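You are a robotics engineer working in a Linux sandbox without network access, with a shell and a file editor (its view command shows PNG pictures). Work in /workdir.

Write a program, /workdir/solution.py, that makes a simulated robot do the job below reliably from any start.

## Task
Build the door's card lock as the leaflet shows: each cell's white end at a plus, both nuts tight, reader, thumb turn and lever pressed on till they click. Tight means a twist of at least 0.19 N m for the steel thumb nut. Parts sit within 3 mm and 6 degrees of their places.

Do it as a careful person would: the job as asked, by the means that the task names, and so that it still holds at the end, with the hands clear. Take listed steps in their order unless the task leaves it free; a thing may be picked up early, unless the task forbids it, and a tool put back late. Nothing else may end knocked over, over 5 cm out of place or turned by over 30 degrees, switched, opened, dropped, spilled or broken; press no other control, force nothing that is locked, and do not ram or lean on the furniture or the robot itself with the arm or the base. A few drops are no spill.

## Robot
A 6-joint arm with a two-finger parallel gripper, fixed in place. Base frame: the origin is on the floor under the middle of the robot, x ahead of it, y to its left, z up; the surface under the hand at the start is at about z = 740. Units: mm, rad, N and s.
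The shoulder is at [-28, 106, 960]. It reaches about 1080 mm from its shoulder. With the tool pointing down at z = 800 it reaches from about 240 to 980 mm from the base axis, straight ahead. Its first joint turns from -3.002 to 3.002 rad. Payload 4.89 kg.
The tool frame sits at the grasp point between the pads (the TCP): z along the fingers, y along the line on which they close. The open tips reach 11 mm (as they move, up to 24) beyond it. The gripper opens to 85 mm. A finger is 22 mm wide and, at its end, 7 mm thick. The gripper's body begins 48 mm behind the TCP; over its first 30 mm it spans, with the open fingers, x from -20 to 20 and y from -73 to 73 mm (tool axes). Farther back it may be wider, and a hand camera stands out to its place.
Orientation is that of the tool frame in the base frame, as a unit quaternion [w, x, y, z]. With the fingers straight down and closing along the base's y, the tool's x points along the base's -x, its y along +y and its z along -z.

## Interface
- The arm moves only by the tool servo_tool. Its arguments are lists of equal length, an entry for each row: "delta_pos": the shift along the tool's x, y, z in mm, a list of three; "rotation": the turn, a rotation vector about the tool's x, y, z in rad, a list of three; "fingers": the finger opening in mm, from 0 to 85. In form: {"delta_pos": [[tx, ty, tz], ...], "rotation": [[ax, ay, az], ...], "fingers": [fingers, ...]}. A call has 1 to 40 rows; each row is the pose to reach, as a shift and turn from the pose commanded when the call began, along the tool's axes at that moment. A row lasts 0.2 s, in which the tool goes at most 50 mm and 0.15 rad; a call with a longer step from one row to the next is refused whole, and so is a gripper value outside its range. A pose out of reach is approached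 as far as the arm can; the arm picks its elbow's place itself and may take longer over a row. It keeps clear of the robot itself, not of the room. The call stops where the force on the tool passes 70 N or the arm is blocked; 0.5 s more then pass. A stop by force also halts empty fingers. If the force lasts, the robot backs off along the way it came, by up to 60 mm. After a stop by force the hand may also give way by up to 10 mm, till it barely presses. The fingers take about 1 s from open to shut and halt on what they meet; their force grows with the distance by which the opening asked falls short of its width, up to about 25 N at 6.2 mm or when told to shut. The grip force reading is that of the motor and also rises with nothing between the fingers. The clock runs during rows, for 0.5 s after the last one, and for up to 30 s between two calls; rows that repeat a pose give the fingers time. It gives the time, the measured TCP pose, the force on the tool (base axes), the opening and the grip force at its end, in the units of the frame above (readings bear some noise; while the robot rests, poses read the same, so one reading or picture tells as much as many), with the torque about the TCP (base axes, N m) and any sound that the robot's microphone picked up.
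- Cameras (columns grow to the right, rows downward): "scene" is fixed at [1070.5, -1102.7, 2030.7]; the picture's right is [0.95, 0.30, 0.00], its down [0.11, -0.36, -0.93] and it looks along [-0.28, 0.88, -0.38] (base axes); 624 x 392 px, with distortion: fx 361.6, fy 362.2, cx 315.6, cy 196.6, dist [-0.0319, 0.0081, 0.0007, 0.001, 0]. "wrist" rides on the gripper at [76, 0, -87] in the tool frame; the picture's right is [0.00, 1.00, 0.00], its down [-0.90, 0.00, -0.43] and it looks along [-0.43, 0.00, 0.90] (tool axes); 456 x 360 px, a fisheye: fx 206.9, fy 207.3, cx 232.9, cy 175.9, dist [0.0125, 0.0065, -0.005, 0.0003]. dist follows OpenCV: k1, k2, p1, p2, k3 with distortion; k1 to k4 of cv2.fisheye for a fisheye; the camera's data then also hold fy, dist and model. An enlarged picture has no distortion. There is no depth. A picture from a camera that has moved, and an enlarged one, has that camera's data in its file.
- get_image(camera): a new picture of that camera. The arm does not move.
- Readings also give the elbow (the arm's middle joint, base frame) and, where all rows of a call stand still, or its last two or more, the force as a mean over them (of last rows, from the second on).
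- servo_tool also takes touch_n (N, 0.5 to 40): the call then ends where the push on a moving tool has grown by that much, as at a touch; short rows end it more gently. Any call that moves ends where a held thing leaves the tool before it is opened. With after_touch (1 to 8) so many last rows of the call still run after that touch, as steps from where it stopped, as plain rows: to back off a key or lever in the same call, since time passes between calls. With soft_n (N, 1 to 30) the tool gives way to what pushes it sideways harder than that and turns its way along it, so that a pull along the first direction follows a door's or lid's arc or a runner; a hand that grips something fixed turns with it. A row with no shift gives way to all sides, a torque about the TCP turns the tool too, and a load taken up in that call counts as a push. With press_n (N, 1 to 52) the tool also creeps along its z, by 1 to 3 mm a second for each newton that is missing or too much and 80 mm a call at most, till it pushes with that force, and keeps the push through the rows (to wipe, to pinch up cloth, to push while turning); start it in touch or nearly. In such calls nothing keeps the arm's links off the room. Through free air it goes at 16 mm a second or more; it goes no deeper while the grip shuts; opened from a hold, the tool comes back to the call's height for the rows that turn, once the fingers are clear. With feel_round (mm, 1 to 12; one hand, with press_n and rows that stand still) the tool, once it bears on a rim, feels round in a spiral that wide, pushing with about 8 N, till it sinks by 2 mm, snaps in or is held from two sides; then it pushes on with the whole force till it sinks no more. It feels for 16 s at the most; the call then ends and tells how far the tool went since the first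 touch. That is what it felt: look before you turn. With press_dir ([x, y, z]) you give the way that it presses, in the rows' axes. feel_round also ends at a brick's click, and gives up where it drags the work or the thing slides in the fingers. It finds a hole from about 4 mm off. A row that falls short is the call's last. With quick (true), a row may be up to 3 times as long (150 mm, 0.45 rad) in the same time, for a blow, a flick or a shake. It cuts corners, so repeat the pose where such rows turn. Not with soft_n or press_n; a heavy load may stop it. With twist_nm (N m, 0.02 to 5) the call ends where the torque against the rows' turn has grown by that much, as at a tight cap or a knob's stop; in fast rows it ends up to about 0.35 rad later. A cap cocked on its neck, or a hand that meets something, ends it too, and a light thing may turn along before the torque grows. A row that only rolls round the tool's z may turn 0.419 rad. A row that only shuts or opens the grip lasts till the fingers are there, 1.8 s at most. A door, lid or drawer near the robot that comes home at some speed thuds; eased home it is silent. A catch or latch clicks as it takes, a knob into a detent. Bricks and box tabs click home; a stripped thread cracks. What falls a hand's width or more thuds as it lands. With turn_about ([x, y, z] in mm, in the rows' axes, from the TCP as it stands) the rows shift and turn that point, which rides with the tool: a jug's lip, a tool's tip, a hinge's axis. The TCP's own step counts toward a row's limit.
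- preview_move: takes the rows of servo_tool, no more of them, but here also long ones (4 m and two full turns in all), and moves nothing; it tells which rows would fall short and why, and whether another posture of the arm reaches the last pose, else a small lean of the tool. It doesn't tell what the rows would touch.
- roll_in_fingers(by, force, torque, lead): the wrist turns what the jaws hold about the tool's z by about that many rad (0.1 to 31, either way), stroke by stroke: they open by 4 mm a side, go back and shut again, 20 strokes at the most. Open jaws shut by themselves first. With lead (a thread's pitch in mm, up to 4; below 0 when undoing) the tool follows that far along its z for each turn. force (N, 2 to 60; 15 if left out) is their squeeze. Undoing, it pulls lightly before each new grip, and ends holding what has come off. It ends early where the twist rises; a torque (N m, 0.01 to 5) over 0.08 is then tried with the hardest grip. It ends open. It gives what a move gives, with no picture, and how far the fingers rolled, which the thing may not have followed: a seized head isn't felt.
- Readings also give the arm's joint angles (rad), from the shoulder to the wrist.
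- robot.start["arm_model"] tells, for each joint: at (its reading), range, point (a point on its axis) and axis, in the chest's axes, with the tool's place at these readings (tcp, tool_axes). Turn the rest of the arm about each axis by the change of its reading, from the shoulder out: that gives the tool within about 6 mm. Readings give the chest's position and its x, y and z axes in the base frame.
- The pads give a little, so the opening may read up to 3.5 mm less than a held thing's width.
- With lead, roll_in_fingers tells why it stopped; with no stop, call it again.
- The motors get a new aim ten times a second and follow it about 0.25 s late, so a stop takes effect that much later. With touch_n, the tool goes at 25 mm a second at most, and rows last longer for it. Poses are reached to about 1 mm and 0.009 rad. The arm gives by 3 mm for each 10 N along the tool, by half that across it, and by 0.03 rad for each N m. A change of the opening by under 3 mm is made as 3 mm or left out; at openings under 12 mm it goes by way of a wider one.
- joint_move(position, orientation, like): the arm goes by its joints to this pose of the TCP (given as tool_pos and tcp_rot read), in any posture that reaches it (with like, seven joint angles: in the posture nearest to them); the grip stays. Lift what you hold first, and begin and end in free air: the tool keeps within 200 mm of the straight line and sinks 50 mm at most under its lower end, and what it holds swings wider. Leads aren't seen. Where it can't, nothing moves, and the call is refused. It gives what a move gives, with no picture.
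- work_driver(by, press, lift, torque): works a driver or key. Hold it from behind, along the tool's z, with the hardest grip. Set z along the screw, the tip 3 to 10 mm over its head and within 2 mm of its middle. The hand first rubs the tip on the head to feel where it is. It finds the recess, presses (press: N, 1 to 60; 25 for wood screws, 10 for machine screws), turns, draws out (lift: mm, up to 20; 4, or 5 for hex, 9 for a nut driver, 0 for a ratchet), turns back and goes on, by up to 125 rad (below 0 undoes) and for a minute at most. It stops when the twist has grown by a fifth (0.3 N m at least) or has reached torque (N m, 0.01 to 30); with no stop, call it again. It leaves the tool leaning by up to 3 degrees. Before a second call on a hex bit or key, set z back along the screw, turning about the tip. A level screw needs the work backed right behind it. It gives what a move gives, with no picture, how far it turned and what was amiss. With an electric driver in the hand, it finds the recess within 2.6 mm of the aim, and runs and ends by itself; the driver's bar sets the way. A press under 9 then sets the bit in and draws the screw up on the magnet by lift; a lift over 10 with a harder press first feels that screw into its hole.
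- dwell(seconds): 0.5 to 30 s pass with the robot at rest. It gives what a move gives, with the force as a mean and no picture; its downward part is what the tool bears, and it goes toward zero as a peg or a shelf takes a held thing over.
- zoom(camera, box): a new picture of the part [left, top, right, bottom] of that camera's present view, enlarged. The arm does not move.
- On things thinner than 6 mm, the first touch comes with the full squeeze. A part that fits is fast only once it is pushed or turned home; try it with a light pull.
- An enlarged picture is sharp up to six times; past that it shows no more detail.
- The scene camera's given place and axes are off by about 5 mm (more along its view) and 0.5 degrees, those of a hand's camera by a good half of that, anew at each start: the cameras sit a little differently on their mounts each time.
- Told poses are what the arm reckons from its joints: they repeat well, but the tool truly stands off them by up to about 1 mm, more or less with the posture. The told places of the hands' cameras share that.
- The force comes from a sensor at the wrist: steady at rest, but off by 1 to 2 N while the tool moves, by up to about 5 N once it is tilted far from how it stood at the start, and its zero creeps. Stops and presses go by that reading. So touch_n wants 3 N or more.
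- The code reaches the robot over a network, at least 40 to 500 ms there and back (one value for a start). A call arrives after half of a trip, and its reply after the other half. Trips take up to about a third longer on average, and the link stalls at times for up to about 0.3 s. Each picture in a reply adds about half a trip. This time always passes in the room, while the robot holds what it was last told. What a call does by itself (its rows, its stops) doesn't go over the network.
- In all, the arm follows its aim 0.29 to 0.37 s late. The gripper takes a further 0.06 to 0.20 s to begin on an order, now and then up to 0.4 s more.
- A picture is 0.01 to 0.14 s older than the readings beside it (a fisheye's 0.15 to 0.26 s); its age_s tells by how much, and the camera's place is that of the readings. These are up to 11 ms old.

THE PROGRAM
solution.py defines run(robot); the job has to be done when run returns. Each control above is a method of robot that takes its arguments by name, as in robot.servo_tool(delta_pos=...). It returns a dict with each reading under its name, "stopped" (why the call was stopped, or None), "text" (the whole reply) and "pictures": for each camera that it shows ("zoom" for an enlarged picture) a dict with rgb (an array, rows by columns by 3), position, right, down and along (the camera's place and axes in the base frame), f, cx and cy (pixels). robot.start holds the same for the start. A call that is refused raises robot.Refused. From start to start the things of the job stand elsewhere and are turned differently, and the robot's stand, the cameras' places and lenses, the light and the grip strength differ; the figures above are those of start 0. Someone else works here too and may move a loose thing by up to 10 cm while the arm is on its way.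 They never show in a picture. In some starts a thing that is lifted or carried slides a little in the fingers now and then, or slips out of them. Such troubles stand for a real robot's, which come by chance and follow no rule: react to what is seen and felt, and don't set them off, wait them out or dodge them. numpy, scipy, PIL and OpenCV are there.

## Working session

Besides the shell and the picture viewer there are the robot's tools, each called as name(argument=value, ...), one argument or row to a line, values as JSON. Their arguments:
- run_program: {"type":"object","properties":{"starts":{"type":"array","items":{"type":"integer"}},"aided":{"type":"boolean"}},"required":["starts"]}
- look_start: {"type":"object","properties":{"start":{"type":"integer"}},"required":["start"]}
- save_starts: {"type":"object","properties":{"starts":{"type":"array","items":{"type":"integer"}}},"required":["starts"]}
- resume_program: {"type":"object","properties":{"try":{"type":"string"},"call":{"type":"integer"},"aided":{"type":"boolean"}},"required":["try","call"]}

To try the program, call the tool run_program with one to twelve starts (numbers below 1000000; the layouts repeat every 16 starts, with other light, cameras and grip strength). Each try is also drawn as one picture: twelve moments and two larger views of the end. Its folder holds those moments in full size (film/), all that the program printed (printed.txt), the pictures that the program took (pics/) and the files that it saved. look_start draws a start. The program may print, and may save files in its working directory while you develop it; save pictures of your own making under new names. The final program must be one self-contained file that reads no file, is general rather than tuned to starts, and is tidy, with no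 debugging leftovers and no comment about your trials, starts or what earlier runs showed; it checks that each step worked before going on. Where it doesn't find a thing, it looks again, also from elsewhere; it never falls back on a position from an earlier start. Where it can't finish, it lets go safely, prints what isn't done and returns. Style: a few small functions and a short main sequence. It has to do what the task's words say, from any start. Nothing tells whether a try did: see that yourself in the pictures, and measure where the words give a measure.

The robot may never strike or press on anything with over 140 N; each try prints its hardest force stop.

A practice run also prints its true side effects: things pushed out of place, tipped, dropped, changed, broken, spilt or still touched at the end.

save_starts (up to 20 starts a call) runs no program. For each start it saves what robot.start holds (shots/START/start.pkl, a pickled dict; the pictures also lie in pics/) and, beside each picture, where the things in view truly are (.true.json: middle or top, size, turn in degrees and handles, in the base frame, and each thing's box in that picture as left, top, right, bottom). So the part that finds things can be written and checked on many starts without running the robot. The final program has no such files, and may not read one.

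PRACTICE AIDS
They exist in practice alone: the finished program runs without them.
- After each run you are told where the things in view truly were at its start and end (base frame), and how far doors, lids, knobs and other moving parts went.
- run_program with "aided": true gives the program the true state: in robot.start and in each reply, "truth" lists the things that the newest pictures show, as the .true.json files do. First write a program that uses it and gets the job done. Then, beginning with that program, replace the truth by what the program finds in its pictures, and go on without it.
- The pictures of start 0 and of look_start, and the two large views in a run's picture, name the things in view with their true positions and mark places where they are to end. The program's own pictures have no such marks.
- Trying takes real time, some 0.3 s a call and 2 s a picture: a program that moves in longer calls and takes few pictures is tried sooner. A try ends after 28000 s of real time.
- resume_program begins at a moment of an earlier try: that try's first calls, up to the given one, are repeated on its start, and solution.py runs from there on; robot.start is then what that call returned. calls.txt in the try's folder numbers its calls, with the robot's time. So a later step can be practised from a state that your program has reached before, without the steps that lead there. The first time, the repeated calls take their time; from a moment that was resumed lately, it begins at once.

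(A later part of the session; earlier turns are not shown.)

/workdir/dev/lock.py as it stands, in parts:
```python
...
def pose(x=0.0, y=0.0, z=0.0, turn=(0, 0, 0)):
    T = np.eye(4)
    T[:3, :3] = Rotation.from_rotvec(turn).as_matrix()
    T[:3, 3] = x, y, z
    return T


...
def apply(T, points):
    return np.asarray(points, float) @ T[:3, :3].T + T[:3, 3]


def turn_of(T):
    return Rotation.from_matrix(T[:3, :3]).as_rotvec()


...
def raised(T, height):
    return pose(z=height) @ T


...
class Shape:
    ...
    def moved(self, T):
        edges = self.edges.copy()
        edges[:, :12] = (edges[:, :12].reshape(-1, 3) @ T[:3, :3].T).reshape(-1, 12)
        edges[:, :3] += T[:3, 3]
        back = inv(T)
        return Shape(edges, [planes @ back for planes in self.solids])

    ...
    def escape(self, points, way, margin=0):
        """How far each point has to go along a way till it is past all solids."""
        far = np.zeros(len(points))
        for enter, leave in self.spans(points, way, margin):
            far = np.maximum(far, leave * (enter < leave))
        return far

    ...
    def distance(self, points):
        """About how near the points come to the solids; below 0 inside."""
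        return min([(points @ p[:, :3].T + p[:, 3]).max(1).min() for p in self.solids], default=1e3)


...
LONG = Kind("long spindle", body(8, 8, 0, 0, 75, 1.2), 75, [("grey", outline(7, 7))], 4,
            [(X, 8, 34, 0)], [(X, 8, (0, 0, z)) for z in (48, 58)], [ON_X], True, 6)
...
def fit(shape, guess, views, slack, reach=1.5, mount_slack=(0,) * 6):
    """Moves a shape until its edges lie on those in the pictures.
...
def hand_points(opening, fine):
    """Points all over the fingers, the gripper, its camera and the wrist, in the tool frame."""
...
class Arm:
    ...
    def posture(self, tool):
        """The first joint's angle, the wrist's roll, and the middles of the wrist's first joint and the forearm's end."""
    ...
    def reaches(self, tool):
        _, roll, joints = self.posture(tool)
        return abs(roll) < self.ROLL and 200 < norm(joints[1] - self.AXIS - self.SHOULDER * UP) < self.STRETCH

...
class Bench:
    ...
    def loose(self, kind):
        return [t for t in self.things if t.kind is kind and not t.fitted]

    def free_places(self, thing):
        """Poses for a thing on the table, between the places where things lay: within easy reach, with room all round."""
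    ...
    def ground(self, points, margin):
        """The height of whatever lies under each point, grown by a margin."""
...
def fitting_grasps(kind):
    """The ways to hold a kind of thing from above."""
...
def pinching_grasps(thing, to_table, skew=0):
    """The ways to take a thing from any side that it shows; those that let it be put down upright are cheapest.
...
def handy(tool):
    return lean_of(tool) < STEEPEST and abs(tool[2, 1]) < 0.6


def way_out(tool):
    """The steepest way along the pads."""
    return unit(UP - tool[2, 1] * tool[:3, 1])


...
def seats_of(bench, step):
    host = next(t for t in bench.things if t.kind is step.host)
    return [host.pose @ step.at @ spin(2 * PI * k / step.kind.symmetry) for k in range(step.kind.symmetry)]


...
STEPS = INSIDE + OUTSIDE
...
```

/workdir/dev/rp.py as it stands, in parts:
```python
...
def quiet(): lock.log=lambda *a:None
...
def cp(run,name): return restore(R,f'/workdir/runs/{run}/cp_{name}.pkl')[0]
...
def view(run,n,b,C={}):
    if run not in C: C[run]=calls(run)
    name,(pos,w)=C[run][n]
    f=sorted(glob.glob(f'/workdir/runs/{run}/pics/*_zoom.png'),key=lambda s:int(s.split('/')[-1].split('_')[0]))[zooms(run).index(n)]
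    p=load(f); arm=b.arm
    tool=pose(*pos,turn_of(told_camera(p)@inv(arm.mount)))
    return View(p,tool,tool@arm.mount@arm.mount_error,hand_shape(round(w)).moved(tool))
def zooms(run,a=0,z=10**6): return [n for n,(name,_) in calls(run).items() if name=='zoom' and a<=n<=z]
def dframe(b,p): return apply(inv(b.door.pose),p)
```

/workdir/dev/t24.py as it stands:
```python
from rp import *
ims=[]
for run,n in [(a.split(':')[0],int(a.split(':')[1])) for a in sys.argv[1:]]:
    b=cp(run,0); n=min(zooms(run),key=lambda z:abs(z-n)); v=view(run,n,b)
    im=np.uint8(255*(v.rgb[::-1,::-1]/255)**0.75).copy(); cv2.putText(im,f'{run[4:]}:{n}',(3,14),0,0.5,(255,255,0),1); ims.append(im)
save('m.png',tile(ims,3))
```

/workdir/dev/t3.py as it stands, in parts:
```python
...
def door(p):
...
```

```bash
cd /workdir; grep -v resid runs/035_start58/log.txt | cut -c1-190 | sed -n '1,62p'; echo ======; grep -v resid runs/035_start48/log.txt | cut -c1-190 | sed -n '1,75p'
```

```text
door 0.00 0.69 0.80 [605.11 550.99 787.02]
calib 0.88 [604.28 548.23 789.9 ] [-0.    0.   -0.78] [ 1.23 -1.03 -4.14] [-0.84  1.01 -1.51]
survey lock cover 0.93 [ -89.06 -246.07  -50.07]
survey card reader 0.95 [ 258.87 -128.92  -50.01]
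survey cell holder 0.76 [-399.76 -128.16  -50.07]
survey cell rest 0.81 [-280.88   10.1   -50.15]
survey lever 0.55 [301.87  65.99 -19.95]
inspect lever 0.79 0.82 [ 0.06 -3.46 -0.05]
survey spring cassette 0.90 [ 139.8  -155.95  -50.07]
survey circuit board 0.95 [-334.27 -230.54  -50.12]
survey clutch motor 0.81 [ 57.07  77.56 -50.  ]
survey nylon bush 0.87 [ -41.82 -160.7   -50.03]
survey thumb nut 0.99 [-197.38 -148.94  -50.04]
survey thumb nut 0.81 [ -96.52 -101.2   -50.03]
survey thumb turn 0.56 [  48.84 -122.7   -50.03]
survey cell 0.83 [-357.42   98.96  -50.02]
survey cell 0.81 [-258.34  -75.59  -50.04]
survey cell 0.80 [-184.22   40.04  -50.  ]
survey cell 0.76 [-304.08  197.5   -50.  ]
CHECKPOINT 0 call 38
inspect long spindle 0.90 0.94 [ 0.06 -0.31  0.12]
grasp [ 0.   -0.   58.47] width 8 lean 0.00 then 0.00 rest 0.00 cost 0.00 open 17
pregrasp long spindle 0.89 [-0.05  0.03 -0.02] z 6.04 tilt 0.06
   grip 7.90 8 [-0.5, -0.4, 1.1] [-0.25  0.39 -0.09]
   hold 0.83 [-0.29  0.21 -0.08] [ 0.04 -0.19  0.1 ] 7.90
   hold 0.88 [-0.04  0.03  0.01] [-0.05 -0.05 -0.13] 7.90
   drift 0.93 [ 0.04  0.1  -0.12] 0.01
   miss [-0.05 -0.45 32.63] [-0.03  0.19  0.02] [-0.7, 0.3, 0.1] 169.80
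   miss [ 0.09 -0.02  0.13] [-0.03  0.19  0.02] [-0.5, 0.1, 1.5] 175.30
   hold 0.78 [-0.04  0.27  0.  ] [-0.77 -0.01  0.84] 7.90
   drift 0.90 [ 0.04 -0.16 -0.07] 0.00
   height 0.15
   drift 0.94 [-0.12  0.1  -0.03] 0.01
   verify long spindle 0.87 [-0.63  0.25  0.36] [ 0.48  0.58 -0.55] 0.43 
TRUTH long spindle [ 0.5 -0.4 -0.4] yaw 0 tilt 0
cpu 70.53 5331.93
CHECKPOINT 1 call 56
inspect short spindle 0.48 0.56 [ 0.68 -0.68  0.05]
   again 0.48 0.56 [ 0.68 -0.68  0.05]
leads [array([258.,  55.,  31.]), array([221.,  48.,  32.]), array([412.,  89., -47.]), array([412., 121., -46.])]
examine short spindle 0.53 [861.11 420.82 747.06] door [271.74  91.38 -42.81] tilt 86.46
examine short spindle 0.32 [827.34 443.02 762.61] door [232.16  83.21 -27.26] tilt 89.96
examine short spindle 0.52 [841.51 434.34 740.15] door [248.33  87.1  -49.72] tilt 89.18
examine short spindle 0.18 [848.9  432.84 781.3 ] door [254.62  91.25  -8.57] tilt 87.08
examine short spindle 0.47 [988.98 349.37 742.88] door [412.71 131.2  -46.97] tilt 88.10
examine short spindle 0.38 [988.92 350.42 742.63] door [411.93 131.91 -47.22] tilt 89.85
leads [array([396., -13.,   3.]), array([412., 133., -47.]), array([412., 186., -47.]), array([411., 269., -47.]), array([182.,  24., -17.])]
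examine short spindle 0.49 [867.46 231.53 756.51] door [410.02 -38.05 -33.37] tilt 89.61
SHIFT short spindle [-119.6  -154.82  -50.04]
grasp [ 32.09 -16.63  58.81] width 6 lean 0.93 then 0.77 rest 0.00 cost 6.82 open 22
pregrasp short spindle 0.42 [12.79  0.33 -1.36] z 2.18 tilt 90.32
   grip 0.00 6 [-0.8, -1.0, -0.1] [ 0.31 -1.13  0.32]
TROUBLE the short spindle is not in the fingers call 128
CHECKPOINT trouble128 call 128
   truth [([57.0, -0.0, 7.0], 0, 0), ([257.0, 55.0, -13.0], 10, 0)]
examine short spindle 0.43 [896.31 255.99 742.74] door [413.14  -0.36 -47.13] tilt 85.42
leads [array([257.,  32.,  32.])]
examine short spindle 0.43 [825.37 405.24 796.  ] door [257.47  55.09   6.12] tilt 1.03
leads [array([-467., -134.,  -18.]), array([411.,   5., -46.]), array([412., 123., -47.]), array([412., 155., -47.])]
examine short spindle 0.36 [223.7  780.64 738.02] door [-433.5  -104.54  -51.92] tilt 89.68
examine short spindle 0.42 [888.52 252.69 754.53] door [409.96  -8.2  -35.34] tilt 73.96
examine short spindle 0.49 [967.68 331.37 754.1 ] door [410.36 103.42 -35.75] tilt 88.79
======
door 0.00 0.68 0.85 [638.44 579.22 789.55]
calib 0.91 [639.9  583.36 789.7 ] [-0.   -0.   -0.79] [-0.48  1.66 -0.14] [ 0.6  -9.47 -0.26]
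survey lock cover 0.74 [ -37.97 -248.47  -50.02]
survey card reader 0.95 [ 324.21 -242.66  -50.06]
survey cell holder 0.94 [-311.04 -194.68  -49.97]
survey cell rest 0.79 [-281.59   18.39  -50.07]
survey lever 0.46 [335.42  47.66 -20.01]
inspect lever 0.84 0.85 [-1.09 -2.87 -0.08]
survey spring cassette 0.97 [ 327.23 -125.41  -50.08]
survey circuit board 0.93 [-300.72 -270.59  -49.98]
survey clutch motor 0.84 [ 133.87 -125.72  -50.01]
survey nylon bush 0.92 [-106.44  -95.79  -50.  ]
survey thumb nut 0.83 [-219.59  -65.18  -49.98]
survey thumb nut 0.79 [ -52.24 -136.71  -50.01]
survey thumb turn 0.67 [  33.69 -168.51  -50.02]
survey cell 0.94 [-234.99  136.79  -49.99]
survey cell 0.91 [-426.03   27.76  -49.96]
survey cell 0.88 [-361.48  -42.71  -49.95]
survey cell 0.82 [-205.23    9.65  -50.37]
CHECKPOINT 0 call 40
inspect long spindle 0.82 0.84 [-0.03 -0.07  0.04]
grasp [ 0.   -0.   58.47] width 8 lean 0.00 then 0.00 rest 0.00 cost 0.00 open 17
pregrasp long spindle 0.90 [-0.04  0.09 -0.07] z 5.97 tilt 0.08
   grip 8.10 8 [0.4, 0.4, 0.6] [-0.13  0.57 -0.36]
   hold 0.47 [-0.04 -0.17 -0.01] [-0.09 -0.01  0.03] 8.10
   slid? 0.57 [ 0.05 -0.1  -0.64] [-0.15  6.38 -0.27]
   hold 0.44 [ 0.08  0.02 -0.01] [-0.82  0.07 -0.4 ] 8.10
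   slid? 0.74 [ 4.18 -0.55  0.46] [-0.72  8.23  0.61]
   drift 0.93 [ 0.05 -0.09  0.01] 0.04
   miss [ 0.06 -0.03 33.41] [ 0.19 -0.02 -0.02] [1.9, 2.7, 10.4] 192.50
   miss [-0.02 -2.87 20.45] [-0.43 -0.01 -0.06] [-0.4, -0.1, 0.3] 194.90
   wiggle
   miss [-0.06 -2.13 20.12] [-0.06 -0.04 -0.02] [0.0, -0.3, 0.2] 202.50
   miss [-0.03 -2.74 19.33] [-0.17  0.01 -0.02] [-0.8, -0.5, 0.3] 204.00
   hold 0.64 [ 0.41 -0.07  0.17] [ 0.32 -0.1   0.04] 8.10
   drift 0.94 [-0.08  0.06 -0.01] 0.04
   height 19.15
   miss [ 0.33 -0.44 32.52] [ 0.04 -0.35 -0.11] [-0.6, 0.3, 0.2] 207.60
   miss [ 0.02 -1.3  20.23] [-0.18 -0.26 -0.15] [-0.3, 0.2, 0.5] 210.80
   feel round
   miss [ -0.32 -10.49   1.  ] [-7.86  0.01  0.03] [-0.4, 0.2, 0.7] 216.40
   miss [ -0.32 -10.63   0.9 ] [-7.86  0.01  0.03] [-0.7, 0.3, 1.0] 217.90
   hold 0.41 [ 0.01  0.02 -0.02] [-0.19  0.02  0.29] 8.10
   slid? 0.66 [-1.44 -0.12 -2.4 ] [-2.14 -4.5  -4.3 ]
   drift 0.93 [-0.09 -0.04 -0.02] 0.03
   height 2.89
   drift 0.92 [ 0.06 -0.18  0.13] 0.01
   verify long spindle 0.63 [-0.23 -0.14 -0.76] [ 1.58 -0.77  0.73] -0.59 
TRUTH long spindle [ -0.5 -12.9  -3.2] yaw 1 tilt 90
cpu 72.70 5423.46
CHECKPOINT 1 call 68
inspect short spindle 0.11 0.22 [-0.84  3.47  0.01]
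   again 0.45 0.55 [-20.87 -17.93   0.01]
leads [array([412., -49., -47.]), array([213.,  -2.,  31.]), array([ 412., -105.,  -47.]), array([243.,   8.,  31.])]
examine short spindle 0.49 [919.85 283.31 751.47] door [410.13 -14.03 -38.28] tilt 86.07
examine short spindle 0.54 [924.21 285.03 742.93] door [411.99  -9.73 -46.82] tilt 88.35
TROUBLE there is no way to take the short spindle call 85
CHECKPOINT trouble85 call 85
   truth [([55.0, -13.0, 4.0], 1, 90), ([240.0, 8.0, -13.0], 11, 0)]
examine short spindle 0.42 [925.13 284.35 739.05] door [413.13  -9.56 -50.7 ] tilt 89.51
leads [array([ 412., -118.,  -48.])]
examine short spindle 0.42 [818.5  185.35 761.28] door [ 407.8  -154.97  -28.47] tilt 85.21
leads [array([253.,  11.,  30.]), array([399.,  49.,   3.]), array([182., -27., -17.]), array([412.,  18., -47.]), array([412., 101., -47.])]
examine short spindle 0.48 [814.73 419.08 776.49] door [239.79   7.56 -13.24] tilt 1.01
grasp [ 0.   -0.   58.43] width 6 lean 0.00 then 0.00 rest 0.00 cost 0.00 open 15
pregrasp short spindle 0.65 [ 0.31  0.   -0.15] z 5.83 tilt 0.08
   grip 6.00 6 [0.2, -0.2, 0.6] [ 0.29  0.   -0.34]
   hold 1.00 [-0.21 -0.21 -0.02] [-0.1  -0.27  0.24] 6.00
   hold 0.98 [-0.05  0.01 -0.  ] [-0.01 -0.08  0.  ] 6.00
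   drift 0.66 [ 0.03 -0.1   0.07] -0.00
   miss [ 0.03 -0.12 33.47] [-0.01  0.05 -0.06] [0.3, 0.2, 0.8] 493.40
   miss [ 0.14  0.2  -0.43] [ 0.1   0.01 -0.06] [0.4, 0.6, 1.2] 499.00
   hold 0.96 [ 0.06  0.   -0.  ] [-0.07  0.02  0.56] 6.00
   drift 0.83 [ 0.33 -0.26 -0.13] 0.02
   height -0.22
```

```bash
cd /workdir/dev; OMP_NUM_THREADS=1 python - <<'E'
from rp import *
print(zooms('035_start58',30,75)); print(zooms('035_start48',38,85))
E
OMP_NUM_THREADS=1 python t24.py 035_start48:42 035_start48:45 035_start48:50 035_start48:52 035_start48:58 035_start48:65 035_start48:68 035_start48:70 035_start58:58
```

```text
[30, 32, 34, 36, 38, 40, 42, 47, 49, 53, 56, 58, 60, 62, 64, 66, 68, 70, 72, 74]
[38, 40, 42, 45, 50, 52, 59, 65, 68, 71, 73, 75, 77, 79, 81, 83, 85]
```

View /workdir/pics/m.png

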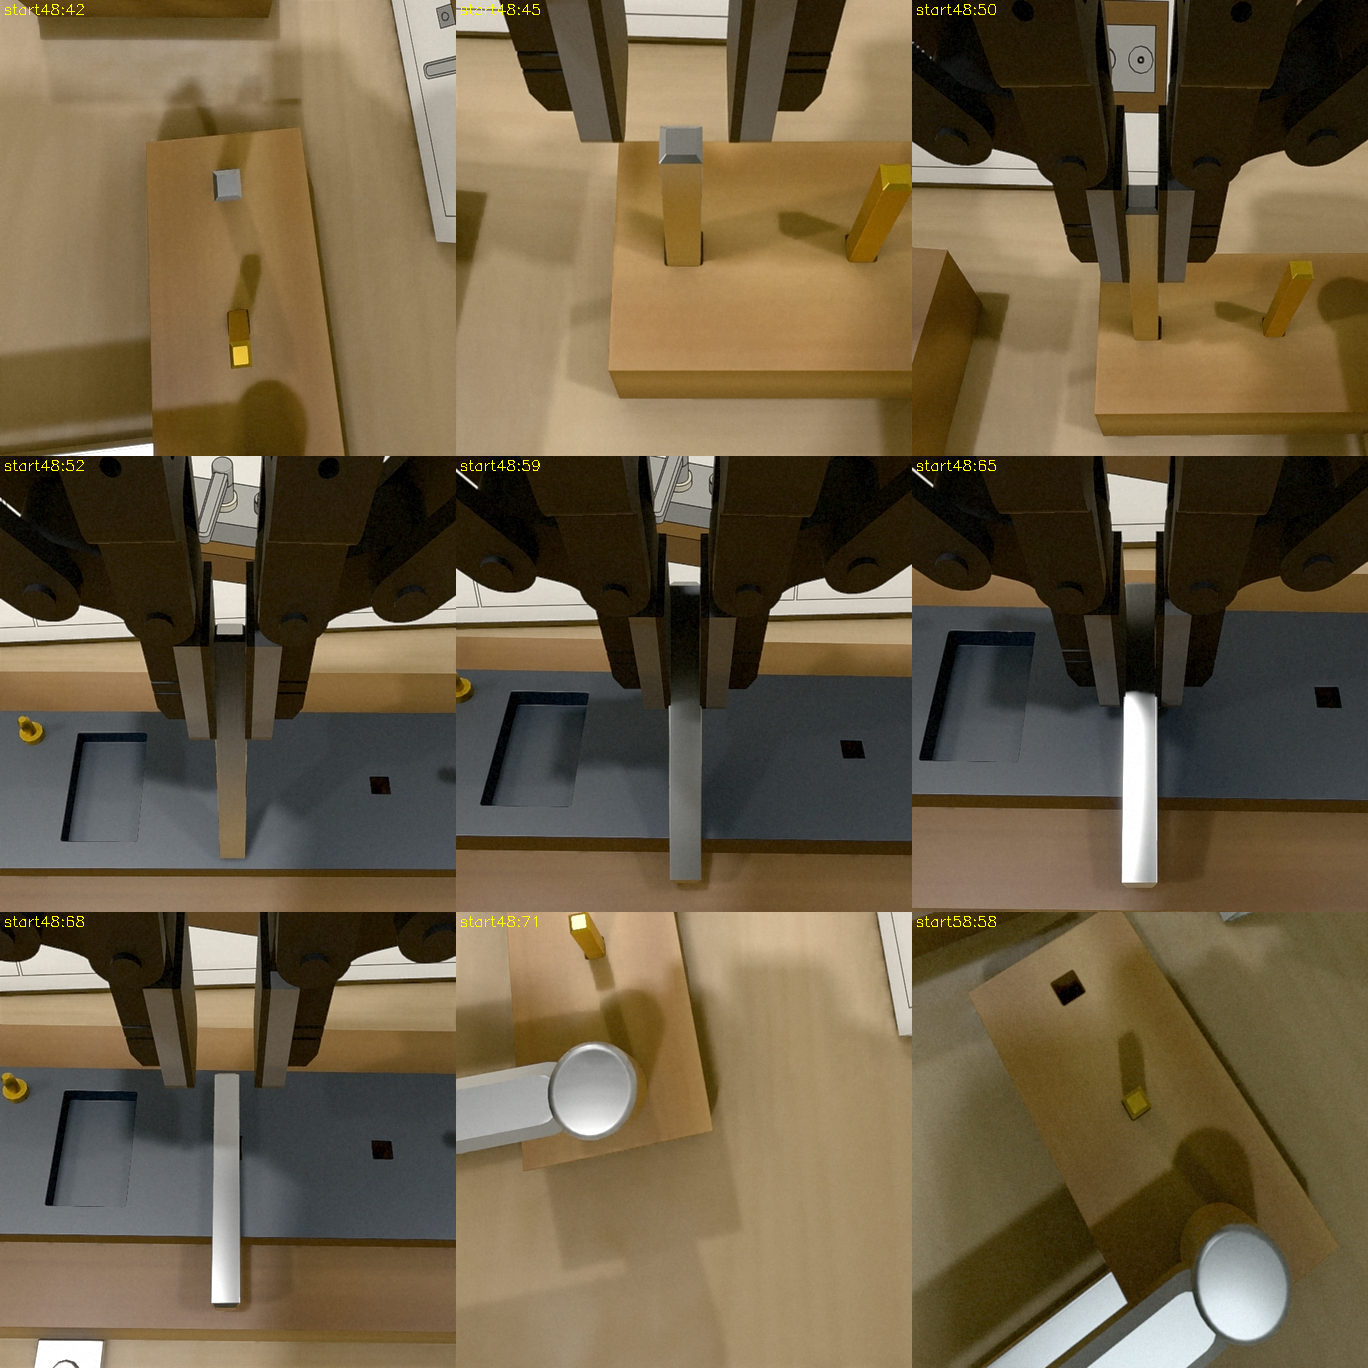

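```bash
cd /workdir; grep -E "^(4[3-9]|5[0-4]) " runs/035_start48/texts.txt | cut -c1-200; cd dev; cat > t25.py <<'E'
from rp import *
run='035_start48'; b=cp(run,0); quiet()
th=b.loose(LONG)[0]
g=fitting_grasps(LONG)[0]
ih=inv(g.tool)
for n in (50,52):
    v=view(run,n,b)
    for dz in range(0,32,4):
        shape=LONG.shape.moved(pose(z=dz)@ih)
        f=fit(shape,v.tool,[v],(1,0.5,2,0.02,0.1,0.03),4)
        d=inv(v.tool)@f.pose
        print(n,dz,'%.2f %.2f'%(f.sure,f.support),d[:3,3],np.degrees(turn_of(d)))
E
OMP_NUM_THREADS=1 python t25.py;  OMP_NUM_THREADS=1 python t24.py 035_start48:50 035_start58:47 035_start57:47 035_start55:47 035_start61:47 035_start60:47
```

```text
43 servo_tool [] [838.2, 436.4, 863.2] [-0.2, 0.3, 0.3] [-0.07, -0.02, 0.01] 16.8 
44 servo_tool [] [839.0, 435.5, 860.1] [-0.3, 0.5, 0.4] [-0.11, -0.05, -0.01] 16.8 
45 zoom [('camera', 'wrist')] None None None None 
46 servo_tool [] [839.0, 435.6, 851.7] [-0.1, 0.1, 0.9] [-0.01, -0.02, 0.01] 16.8 
47 servo_tool [('touch_n', 5)] [838.8, 435.5, 804.5] [0.0, 0.3, 0.5] [-0.06, -0.01, 0.02] 16.8 
48 servo_tool [] [838.9, 435.5, 804.5] [0.4, 0.4, 0.6] [-0.08, 0.0, 0.01] 8.1 
49 servo_tool [] [838.8, 435.6, 840.5] [0.5, 0.1, -0.2] [-0.1, 0.02, -0.02] 8.1 
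50 zoom [('camera', 'wrist')] None None None None 
51 servo_tool [] [679.4, 544.0, 861.1] [-0.5, 0.2, 6.1] [-0.17, 0.05, -0.01] 8.1 
52 zoom [('camera', 'wrist')] None None None None 
53 servo_tool [] [682.3, 548.2, 855.7] [0.6, 1.9, 10.0] [-0.08, 0.07, -0.02] 8.1 
54 servo_tool [] [682.9, 547.7, 853.3] [2.0, 3.2, 11.1] [-0.07, 0.06, -0.03] 8.1 
50 0 0.38 0.53 [-0.25  0.06 -1.14] [ 0.08 -0.26 -0.06]
50 4 0.60 0.68 [ 0.04 -0.01  2.13] [0.1  3.21 0.2 ]
50 8 0.62 0.72 [-0.04  0.01  1.85] [0.15 1.6  0.19]
50 12 0.67 0.74 [ 0.28 -0.04  1.65] [ 0.1  -0.15  0.36]
50 16 0.85 0.88 [1.13 0.03 1.52] [ 0.14 -2.12  0.24]
50 20 0.86 0.89 [ 0.62  0.08 -1.69] [ 0.17 -1.9   0.21]
50 24 0.58 0.69 [1.07 0.25 1.67] [ 0.35 -4.34  0.02]
50 28 0.45 0.51 [0.22 0.17 1.13] [ 0.3  -0.22  0.12]
52 0 0.39 0.61 [ 1.58 -0.48  2.18] [-0.52 11.3   0.96]
52 4 0.48 0.76 [ 1.54 -0.03  2.48] [-0.04 14.09 -0.58]
52 8 0.72 0.86 [ 1.8  -0.1   2.36] [-0.11 13.44 -0.45]
52 12 0.77 0.90 [ 0.19 -0.12 -0.23] [-0.12 15.7  -0.5 ]
52 16 0.51 0.80 [ 0.34 -0.23 -0.79] [-0.18 15.45 -0.16]
52 20 0.51 0.80 [-0.66 -0.24 -4.66] [-0.17 15.27 -0.15]
52 24 0.56 0.81 [ 0.48 -0.19 -1.69] [-0.19 13.73 -0.2 ]
52 28 0.57 0.82 [ 0.22 -0.18 -2.58] [-0.27 12.53 -0.36]
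```

View /workdir/pics/m.png

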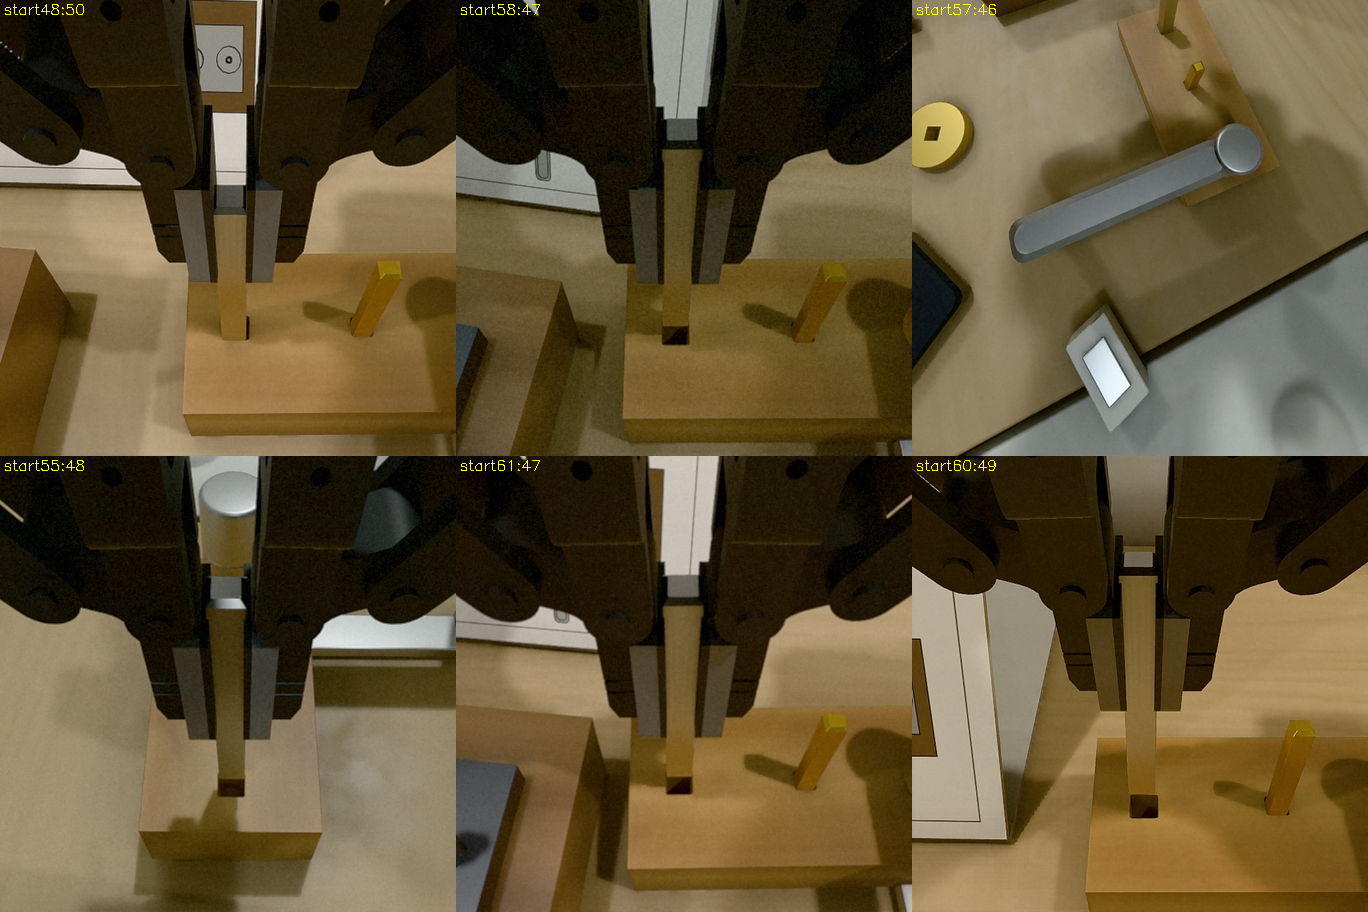

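```bash
cd /workdir; grep -v resid runs/035_start53/log.txt | cut -c1-190 | grep -A22 "CHECKPOINT 10" | tail -14;  grep -E "examine lock" runs/035_start53/log.txt | tail -4; grep -v resid runs/035_start48/log.txt | cut -c1-190 | grep -A32 "not seated long" | grep -v "^   [mhd]"; grep "examine long" runs/035_start48/log.txt | tail -3; cd dev;  OMP_NUM_THREADS=1 python t24.py 035_start53:340 035_start53:342 035_start53:344 035_start48:880 035_start48:882 035_start48:884
```

```text
   drift 0.79 [ 0.01  0.01 -0.03] 0.00
   verify spring cassette 0.78 [ 0.16  0.4  -0.52] [-0.04 -0.09  0.47] -0.48 
   drift 0.71 [ 0.01 -0.04  0.03] -0.01
   verify circuit board 0.88 [ 0.23  0.51 -0.42] [ 0.67 -0.1   0.28] -0.08 
   drift 0.85 [-0.1  -0.07 -0.06] 0.00
   verify clutch motor 0.94 [-0.42 -0.4   1.47] [ 0.36 -0.44 -0.6 ] 1.68 
   drift 0.70 [-0.07 -0.   -0.06] -0.01
   verify cell 0.90 [-0.55 -0.29  1.8 ] [ 0.   -1.43  0.28] 2.42 1.22
   drift 0.59 [ 0.16  0.1  -0.04] -0.02
   verify cell 0.83 [ 0.25 -0.09 -0.04] [-0.   -0.08  0.37] -0.01 2.28
   drift 0.72 [-0.01 -0.   -0.02] 0.00
   verify cell 0.84 [1.04 0.53 1.06] [-0.   -0.94 -0.19] 1.47 1.45
   drift 0.75 [ 0.02  0.03 -0.01] 0.01
   verify cell 0.84 [ 0.77 -0.32  0.76] [ 0.   -0.51  0.25] 0.98 1.40
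examine lock cover 0.80 [597.02 475.99 770.24] door [  -3.97 -106.19  -19.97] tilt 10.82
examine lock cover 0.78 [597.23 475.7  771.14] door [  -3.62 -106.25  -19.07] tilt 10.80
examine lock cover 0.79 [597.13 475.68 770.43] door [  -3.67 -106.33  -19.78] tilt 10.96
examine lock cover 0.79 [597.19 476.   770.07] door [  -3.85 -106.06  -20.14] tilt 10.06
TROUBLE not seated long spindle call 731
   verify short spindle 0.76 [ 0.38 -0.06 -0.63] [-0.11 -0.48 -2.52] -0.59 
   verify spring cassette 0.91 [ 0.27  0.43 -0.38] [-0.35 -0.33  0.22] -0.20 
   verify circuit board 0.95 [ 0.34  0.06 -0.34] [ 1.04 -0.14 -0.09] 0.18 
   verify clutch motor 0.99 [-0.05  0.2   0.46] [-0.04 -0.51 -0.08] 0.58 
   verify cell 0.96 [ 0.2  -0.49  1.92] [0.   0.2  0.02] 2.01 0.92
   verify cell 0.87 [ 1.18 -0.58 -0.07] [ 0.    0.27 -0.14] 0.05 1.93
   verify cell 0.92 [-0.24 -0.15  0.47] [ 0.   -0.05 -0.05] 0.49 1.37
   verify cell 0.95 [0.02 0.21 1.51] [-0.   -0.15 -0.09] 1.57 0.87
   verify cell 0.79 [-0.39  0.5   0.68] [-0.   -0.31 -0.29] 0.81 1.36
examine long spindle 0.73 [675.56 506.55 793.41] door [ 79.55 -29.06   3.7 ] tilt 89.35
examine long spindle 0.80 [676.38 507.75 793.14] door [ 79.28 -27.63   3.43] tilt 89.43
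grasp [-50.23   0.    50.47] width 8 lean 0.52 then 1.05 rest 0.00 cost 5.66 open 17
pregrasp long spindle 0.97 [-0.11  0.   -0.09] z 53.56 tilt 89.64
   grip 8.10 8 [-0.2, -0.7, 0.7] [ 0.21  0.12 -0.36]
TROUBLE stopped in row 5: the held thing left the tool; the commanded pose is now the measured one call 752
CHECKPOINT trouble752 call 752
   truth [([87.0, -113.0, -43.0], -68, 91), ([106.0, -0.0, 1.0], -1, 0)]
examine long spindle 0.11 [725.   500.88 819.9 ] door [118.5    1.9   30.18] tilt 0.29
leads [array([  90., -119.,  -49.]), array([  55., -109.,  -12.])]
examine long spindle 0.72 [620.15 437.27 743.19] door [  89.39 -117.23  -46.52] tilt 88.42
SHIFT long spindle [ 178.96 -205.6   -50.03]
grasp [-66.5   -0.    22.97] width 8 lean 0.14 then 1.09 rest 0.48 cost 13.79 open 17
pregrasp long spindle 0.55 [-0.94 -0.7   0.13] z 3.60 tilt 89.73
examine long spindle 0.63 [579.64 308.03 743.29] door [ 152.18 -237.23  -46.44] tilt 89.97
examine long spindle 0.65 [579.72 308.53 742.7 ] door [ 151.89 -236.82  -47.03] tilt 89.40
examine long spindle 0.76 [672.2  401.31 742.88] door [ 151.61 -105.82  -46.84] tilt 89.93
```

View /workdir/pics/m.png

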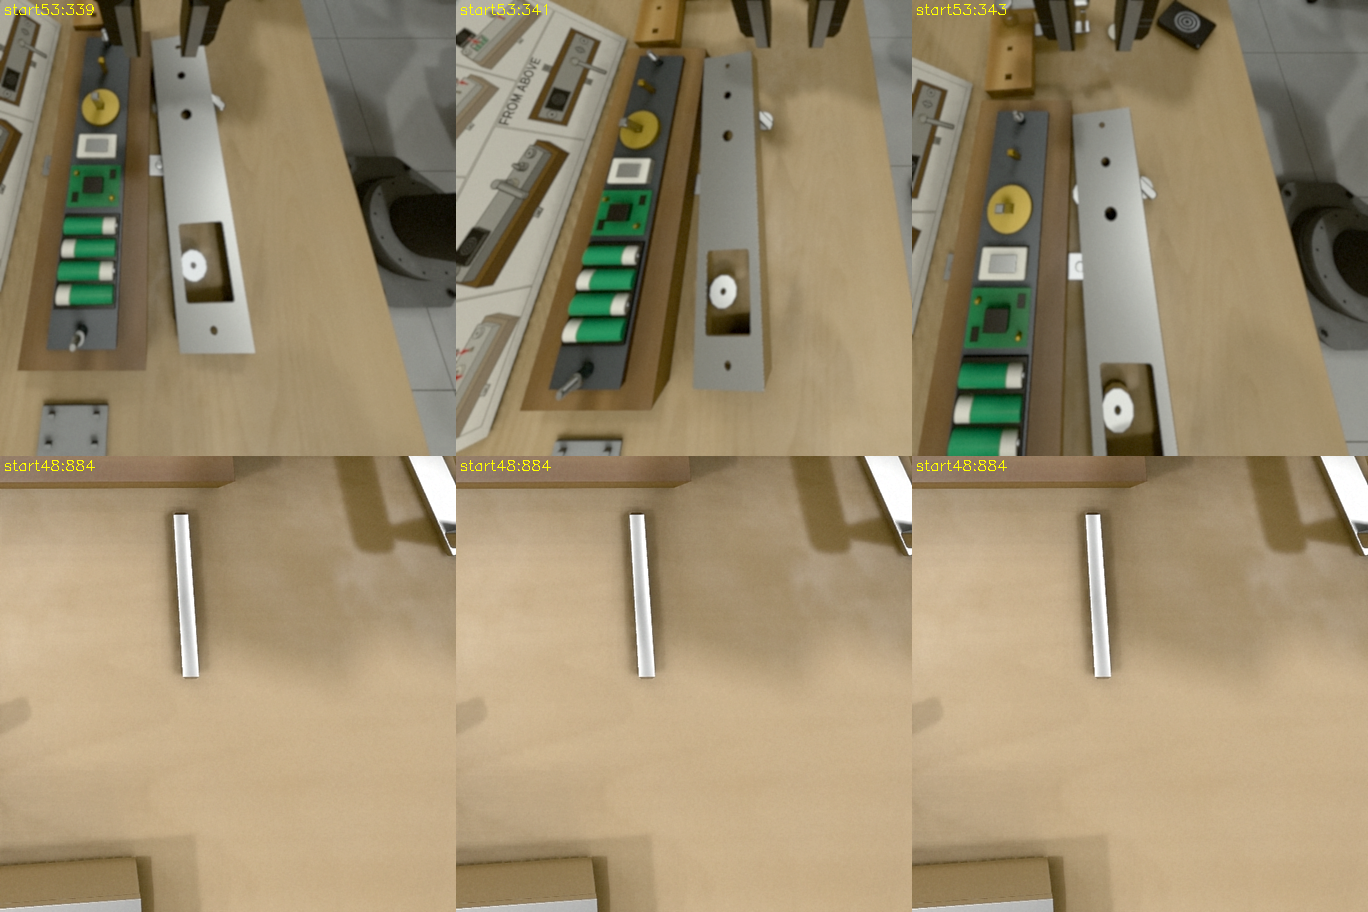

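```bash
cd /workdir; ls runs/035_start53/cp_tr* runs/035_start48/cp_tr* | tr '\n' ' '; grep -v resid runs/035_start48/log.txt | cut -c1-190 | grep -A22 "SHIFT long" | grep -v "^   [mhd]" | head -24; cd dev; cat > t26.py <<'E'
from rp import *
import collections
def why(bench, thing, T, grasp):
    arm, tool, hand = bench.arm, T @ grasp.tool, hand_points(grasp.width + grasp.gape + 5, 3)
    if not handy(tool): return 'handy'
    if not (arm.reaches(tool) and arm.reaches(raised(tool, 100))): return 'reach'
    points, joints = apply(tool, np.vstack([hand, hand_points(grasp.width, 3)])), arm.posture(tool)[2]
    if points[:, 2].min() < bench.table + 0.4: return 'table'
    if (bench.ground(joints, 60) > joints[:, 2]).any(): return 'joints'
    if thing.kind.shape.escape(apply(grasp.tool, hand), way_out(tool) @ T[:3, :3]).any(): return 'self'
    d=[(t.kind.shape.distance(apply(inv(t.pose),points)),t.kind.name) for t in bench.things if t is not thing]
    return 'ok' if min(d)[0]>0.5 else min(d)[1]
if __name__=='__main__':
  run,c,kind=sys.argv[1],sys.argv[2],globals()[sys.argv[3]]
  b=cp(run,c); quiet(); th=b.loose(kind)[0]
  print(dframe(b,th.middle),(inv(b.door.pose)@th.pose)[:3,:3])
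  for tt in (False,True):
    G=pinching_grasps(th,tt)
    print(len(G),collections.Counter(why(b,th,th.pose,g) for g in G))
    ok=[g for g in G if why(b,th,th.pose,g)=='ok']
    seats=b.free_places(th) if tt else seats_of(b,next(s for s in STEPS if s.kind is kind))
    print(len(seats),collections.Counter(why(b,th,raised(s@g.rest,4.5),g) for g in ok[::1+len(ok)//40] for s in seats))
E
OMP_NUM_THREADS=1 python t26.py 035_start48 end LONG;  OMP_NUM_THREADS=1 python t26.py 035_start53 $(ls ../runs/035_start53/cp_tr* | tail -1 | sed 's/.*cp_//; s/.pkl//') COVER
```

```text
runs/035_start48/cp_trouble169.pkl runs/035_start48/cp_trouble221.pkl runs/035_start48/cp_trouble278.pkl runs/035_start48/cp_trouble340.pkl runs/035_start48/cp_trouble394.pkl runs/035_start48/cp_trouble447.pkl runs/035_start48/cp_trouble519.pkl runs/035_start48/cp_trouble595.pkl runs/035_start48/cp_trouble752.pkl runs/035_start48/cp_trouble791.pkl runs/035_start48/cp_trouble799.pkl runs/035_start48/cp_trouble807.pkl runs/035_start48/cp_trouble815.pkl runs/035_start48/cp_trouble823.pkl runs/035_start48/cp_trouble831.pkl runs/035_start48/cp_trouble839.pkl runs/035_start48/cp_trouble847.pkl runs/035_start48/cp_trouble85.pkl runs/035_start48/cp_trouble855.pkl runs/035_start48/cp_trouble863.pkl runs/035_start48/cp_trouble888.pkl runs/035_start53/cp_trouble318.pkl runs/035_start53/cp_trouble327.pkl runs/035_start53/cp_trouble335.pkl runs/035_start53/cp_trouble343.pkl runs/035_start53/cp_trouble351.pkl runs/035_start53/cp_trouble359.pkl runs/035_start53/cp_trouble367.pkl runs/035_start53/cp_trouble375.pkl runs/035_start53/cp_trouble383.pkl runs/035_start53/cp_trouble391.pkl runs/035_start53/cp_trouble399.pkl runs/035_start53/cp_trouble407.pkl runs/035_start53/cp_trouble415.pkl runs/035_start53/cp_trouble423.pkl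 SHIFT long spindle [ 178.96 -205.6   -50.03]
grasp [-66.5   -0.    22.97] width 8 lean 0.14 then 1.09 rest 0.48 cost 13.79 open 17
pregrasp long spindle 0.55 [-0.94 -0.7   0.13] z 3.60 tilt 89.73
   grip 8.10 8 [0.1, -0.9, -0.2] [-0.24 -0.11 -0.97]
examine long spindle 0.68 [579.76 307.55 743.58] door [ 152.61 -237.49  -46.15] tilt 89.38
examine long spindle 0.75 [579.65 307.81 742.59] door [ 152.35 -237.38  -47.14] tilt 89.41
TROUBLE there is no way to take the long spindle call 791
CHECKPOINT trouble791 call 791
   truth [([153.0, -236.0, -46.0], -41, 90), ([106.0, -0.0, 1.0], -1, 0)]
examine long spindle 0.60 [580.94 307.77 742.94] door [ 153.28 -236.5   -46.78] tilt 89.07
TROUBLE there is no way to take the long spindle call 799
CHECKPOINT trouble799 call 799
   truth [([153.0, -236.0, -46.0], -41, 90), ([106.0, -0.0, 1.0], -1, 0)]
examine long spindle 0.76 [579.85 307.52 742.95] door [ 152.69 -237.44  -46.77] tilt 89.80
TROUBLE there is no way to take the long spindle call 807
CHECKPOINT trouble807 call 807
   truth [([153.0, -236.0, -46.0], -41, 90), ([106.0, -0.0, 1.0], -1, 0)]
examine long spindle 0.74 [580.88 309.   742.76] door [ 152.37 -235.67  -46.96] tilt 89.74
TROUBLE there is no way to take the long spindle call 815
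CHECKPOINT trouble815 call 815
   truth [([153.0, -236.0, -46.0], -41, 90), ([106.0, -0.0, 1.0], -1, 0)]
examine long spindle 0.67 [579.82 307.46 743.82] door [ 152.72 -237.51  -45.9 ] tilt 89.72
TROUBLE there is no way to take the long spindle call 823
--
[ 151.61 -105.82  -46.84] [[-0.1  -0.99  0.  ]
 [ 0.   -0.   -1.  ]
 [ 0.99 -0.1   0.  ]]
612 Counter({'table': 468, 'reach': 144})
4 Counter()
612 Counter({'table': 468, 'reach': 144})
48 Counter()
[  -3.86 -106.06  -20.15] [[ 0.99 -0.07 -0.08]
 [ 0.09  0.98  0.15]
 [ 0.07 -0.16  0.98]]
576 Counter({'door': 406, 'self': 137, 'table': 33})
1 Counter()
576 Counter({'door': 406, 'self': 137, 'table': 33})
6 Counter()
```

```bash
cd /workdir; grep -v resid runs/035_start54/log.txt | grep -B9 -A8 "not seated" | grep -v "^   [md]" | cut -c1-150; echo =====; grep -v resid runs/035_start63/log.txt | grep -B16 -A3 "not seated" | grep -v "^   d" | cut -c1-150; echo ====; grep -v resid runs/035_start48/log.txt | grep -B7 "cannot get" | cut -c1-150
```

```text
   verify long spindle 0.85 [-0.02 -0.22  0.09] [ 0.18 -0.09 -0.63] 0.11 
   verify short spindle 0.37 [-0.05  0.33 -0.31] [-2.14 -0.3   1.74] -0.19 
   verify short spindle 0.23 [ 0.35 -0.89  1.05] [-1.09  0.85 -0.16] 1.15 
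   verify short spindle 0.21 [ 0.46 -1.15 -1.07] [-1.18 -0.    0.02] -1.01 
   verify short spindle 0.19 [-0.01  0.11 -1.23] [ 0.3  -0.66 -1.65] -1.18 
TROUBLE not seated short spindle call 279
   verify spring cassette 0.87 [ 0.06  0.3  -0.41] [1.23 0.76 0.25] 0.12 
   verify circuit board 0.94 [ 0.14  0.32 -0.31] [0.79 0.2  0.2 ] 0.12 
   verify clutch motor 1.00 [-0.21 -0.18  0.72] [ 0.33 -0.42  0.12] 0.92 
   verify cell 0.95 [-0.21  0.22  1.95] [-0.   -0.3   0.04] 2.08 1.06
=====
   height 0.38
   verify cell 0.83 [-0.05 -0.74  1.78] [ 0.   -0.27  0.26] 1.90 1.09
   verify cell 0.84 [-0.02 -0.68  0.05] [ 0.    0.18 -0.28] 0.13 2.54
TRUTH cell [-0.9  0.9  0.3] yaw 0 tilt 9
cpu 359.30 7003.74
CHECKPOINT 10 call 298
   verify cell holder 0.79 [-0.21 -0.52  1.3 ] [ 3.38 -0.58 -0.22] 3.28 
   verify cell holder 0.78 [-0.43  0.14  0.03] [ 4.28 -0.19 -0.39] 2.18 
   verify cell holder 0.75 [-0.47  0.15  0.06] [ 4.63  0.03 -0.15] 2.28 
   verify cell holder 0.74 [-0.44  0.12 -0.03] [ 4.63 -0.03 -0.15] 2.19 
TROUBLE not seated cell holder call 310
   verify long spindle 0.91 [-0.08  0.13 -0.25] [0.13 0.02 0.92] -0.24 
   verify short spindle 0.89 [ 0.01 -0.39 -1.13] [ 0.12  0.19 -2.98] -1.12 
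   verify spring cassette 0.90 [ 0.08  0.45 -0.47] [ 1.17  0.5  -0.33] -0.01 
   verify circuit board 0.95 [-0.01  0.02 -0.46] [ 0.96  0.38 -0.15] 0.10 
   verify clutch motor 0.99 [-0.29  0.    0.78] [ 0.09 -0.05 -0.47] 0.82 
   verify cell 0.96 [0.31 0.27 1.63] [-0.    3.52  0.03] 3.23 0.85
   verify cell 0.86 [ 0.89  0.4  -0.01] [0.   4.8  0.09] 2.21 1.84
   verify cell 0.85 [ 0.9   0.41 -0.02] [0.   4.74 0.1 ] 2.17 2.83
   verify cell 0.87 [ 0.94  0.39 -0.08] [0.   4.74 0.1 ] 2.12 2.83
TROUBLE not seated cell call 316
   verify cell 0.90 [-0.32 -0.44  0.62] [ 0.   -4.52  0.11] 2.65 1.44
   verify cell 0.91 [-0.35 -0.41  0.45] [ 0.   -4.52  0.02] 2.48 2.89
   verify cell 0.89 [-0.54 -0.49 -0.04] [ 0.   -4.49 -0.05] 1.99 3.49
   verify cell 0.85 [-0.53 -0.5  -0.04] [ 0.   -4.52 -0.01] 2.01 4.64
   verify cell 0.97 [ 0.32 -0.31  2.23] [0.   4.17 0.23] 4.12 1.00
   verify cell 0.83 [ 1.26 -0.43 -0.24] [-0.    4.76 -0.02] 1.99 2.21
   verify cell 0.84 [ 1.28 -0.43 -0.16] [-0.    4.81  0.02] 2.09 3.18
   verify cell 0.81 [ 1.07 -0.28  0.5 ] [ 0.    5.37 -0.01] 2.99 3.18
TROUBLE not seated cell call 328
   verify cell 0.85 [-0.5  -0.4   0.37] [ 0.   -4.23 -0.01] 2.29 1.44
====
   verify clutch motor 0.85 [-0.12  0.32  0.15] [-0.04 -0.42 -0.05] 0.25 
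TRUTH clutch motor [0.4 0.5 0.1] yaw -180 tilt 0
cpu 217.86 6156.63
CHECKPOINT 3 call 162
inspect spring cassette 0.78 0.81 [0.1  0.06 0.07]
grasp [ 0.   0.  24.4] width 42 lean 0.00 then 0.00 rest 0.00 cost 0.00 open 51
pregrasp spring cassette 0.95 [ 0.01 -0.04  0.02] z 0.06 tilt 0.06
TROUBLE the arm cannot get there call 169
```

```bash
cd /workdir; for f in runs/03[145]*/log.txt; do grep -E "^examine|^   grip |^TROUBLE|^TRUTH" $f | awk -v f=$f '/^examine/{match($0,/ [01]\.[0-9][0-9] \[/); s=substr($0,RSTART+1,4); n=substr($0,9,RSTART-9); last=s; ln=n; next} last!=""{ if(last>0.45) print ln, last, ($1=="grip"?"grip":$1); last=""}'; done | sort | awk '{k=$1; for(i=2;i<NF-1;i++)k=k" "$i; a[k" "$NF]=a[k" "$NF]" "$(NF-1)} END{for(k in a)print k":"a[k]}' | sort; grep -B3 -A3 " 66\.0$" runs/035_start57/texts.txt | cut -c1-120 | head; grep -E " 6[56]\.[0-9] $" runs/035_start57/texts.txt | cut -c1-120 | head -5
```

```text
card reader grip: 0.92 0.96
cell TROUBLE: 0.48
cell grip: 0.61 0.64 0.66 0.66 0.67 0.68 0.68 0.69 0.69 0.71 0.72 0.72 0.72 0.72 0.72 0.72 0.73 0.73 0.73 0.74 0.75 0.75 0.75 0.75 0.75 0.75 0.76 0.76 0.77 0.77 0.77 0.78 0.79 0.80 0.80 0.80 0.80 0.80 0.81 0.81 0.81 0.81 0.83 0.84 0.84 0.84 0.85
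cell holder grip: 0.78 0.80 0.83 0.83 0.86 0.86 0.87 0.87 0.87 0.88 0.89 0.90 0.92 0.94
clutch motor grip: 0.78 0.82 0.84 0.84 0.85 0.87 0.87 0.88 0.89 0.89 0.90 0.90 0.90 0.90 0.90 0.91 0.91 0.91 0.91 0.92 0.93 0.94
lever grip: 0.49 0.66 0.69 0.72 0.73
lock cover TROUBLE: 0.77 0.78 0.78 0.79 0.79 0.79 0.80 0.80 0.80 0.81 0.81 0.81 0.83
lock cover grip: 0.91
long spindle TROUBLE: 0.60 0.63 0.67 0.68 0.69 0.70 0.74 0.75 0.76 0.76 0.83
long spindle grip: 0.65 0.72 0.78 0.80
nylon bush grip: 0.87 0.87 0.89 0.91 0.93
short spindle TROUBLE: 0.47 0.48 0.48 0.48 0.49 0.49 0.52 0.54 0.54 0.55 0.55 0.56 0.62
short spindle grip: 0.48 0.49 0.74
spring cassette TROUBLE: 0.75
spring cassette grip: 0.73 0.74 0.75 0.76 0.76 0.76 0.77 0.79 0.80 0.80 0.82 0.83 0.84
thumb nut grip: 0.46 0.56 0.90 0.90
thumb turn grip: 0.73 0.73 0.76 0.78
280 servo_tool [] [497.7, 323.7, 762.8] [-0.4, -0.2, -0.3] [0.1, 0.08, 0.02] 66.1 
281 servo_tool [] [497.5, 323.7, 782.8] [0.2, -0.1, -3.7] [0.02, 0.05, 0.0] 66.1 
283 servo_tool [] [675.6, 477.7, 842.9] [0.2, 0.2, -3.8] [0.01, 0.06, 0.01] 66.1 
285 servo_tool [] [675.7, 478.1, 835.8] [0.1, -0.2, -3.8] [0.07, 0.04, 0.02] 66.1 
286 servo_tool [] [675.9, 476.8, 835.6] [-0.2, 0.1, -3.8] [0.05, 0.0, 0.01] 66.1 
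```

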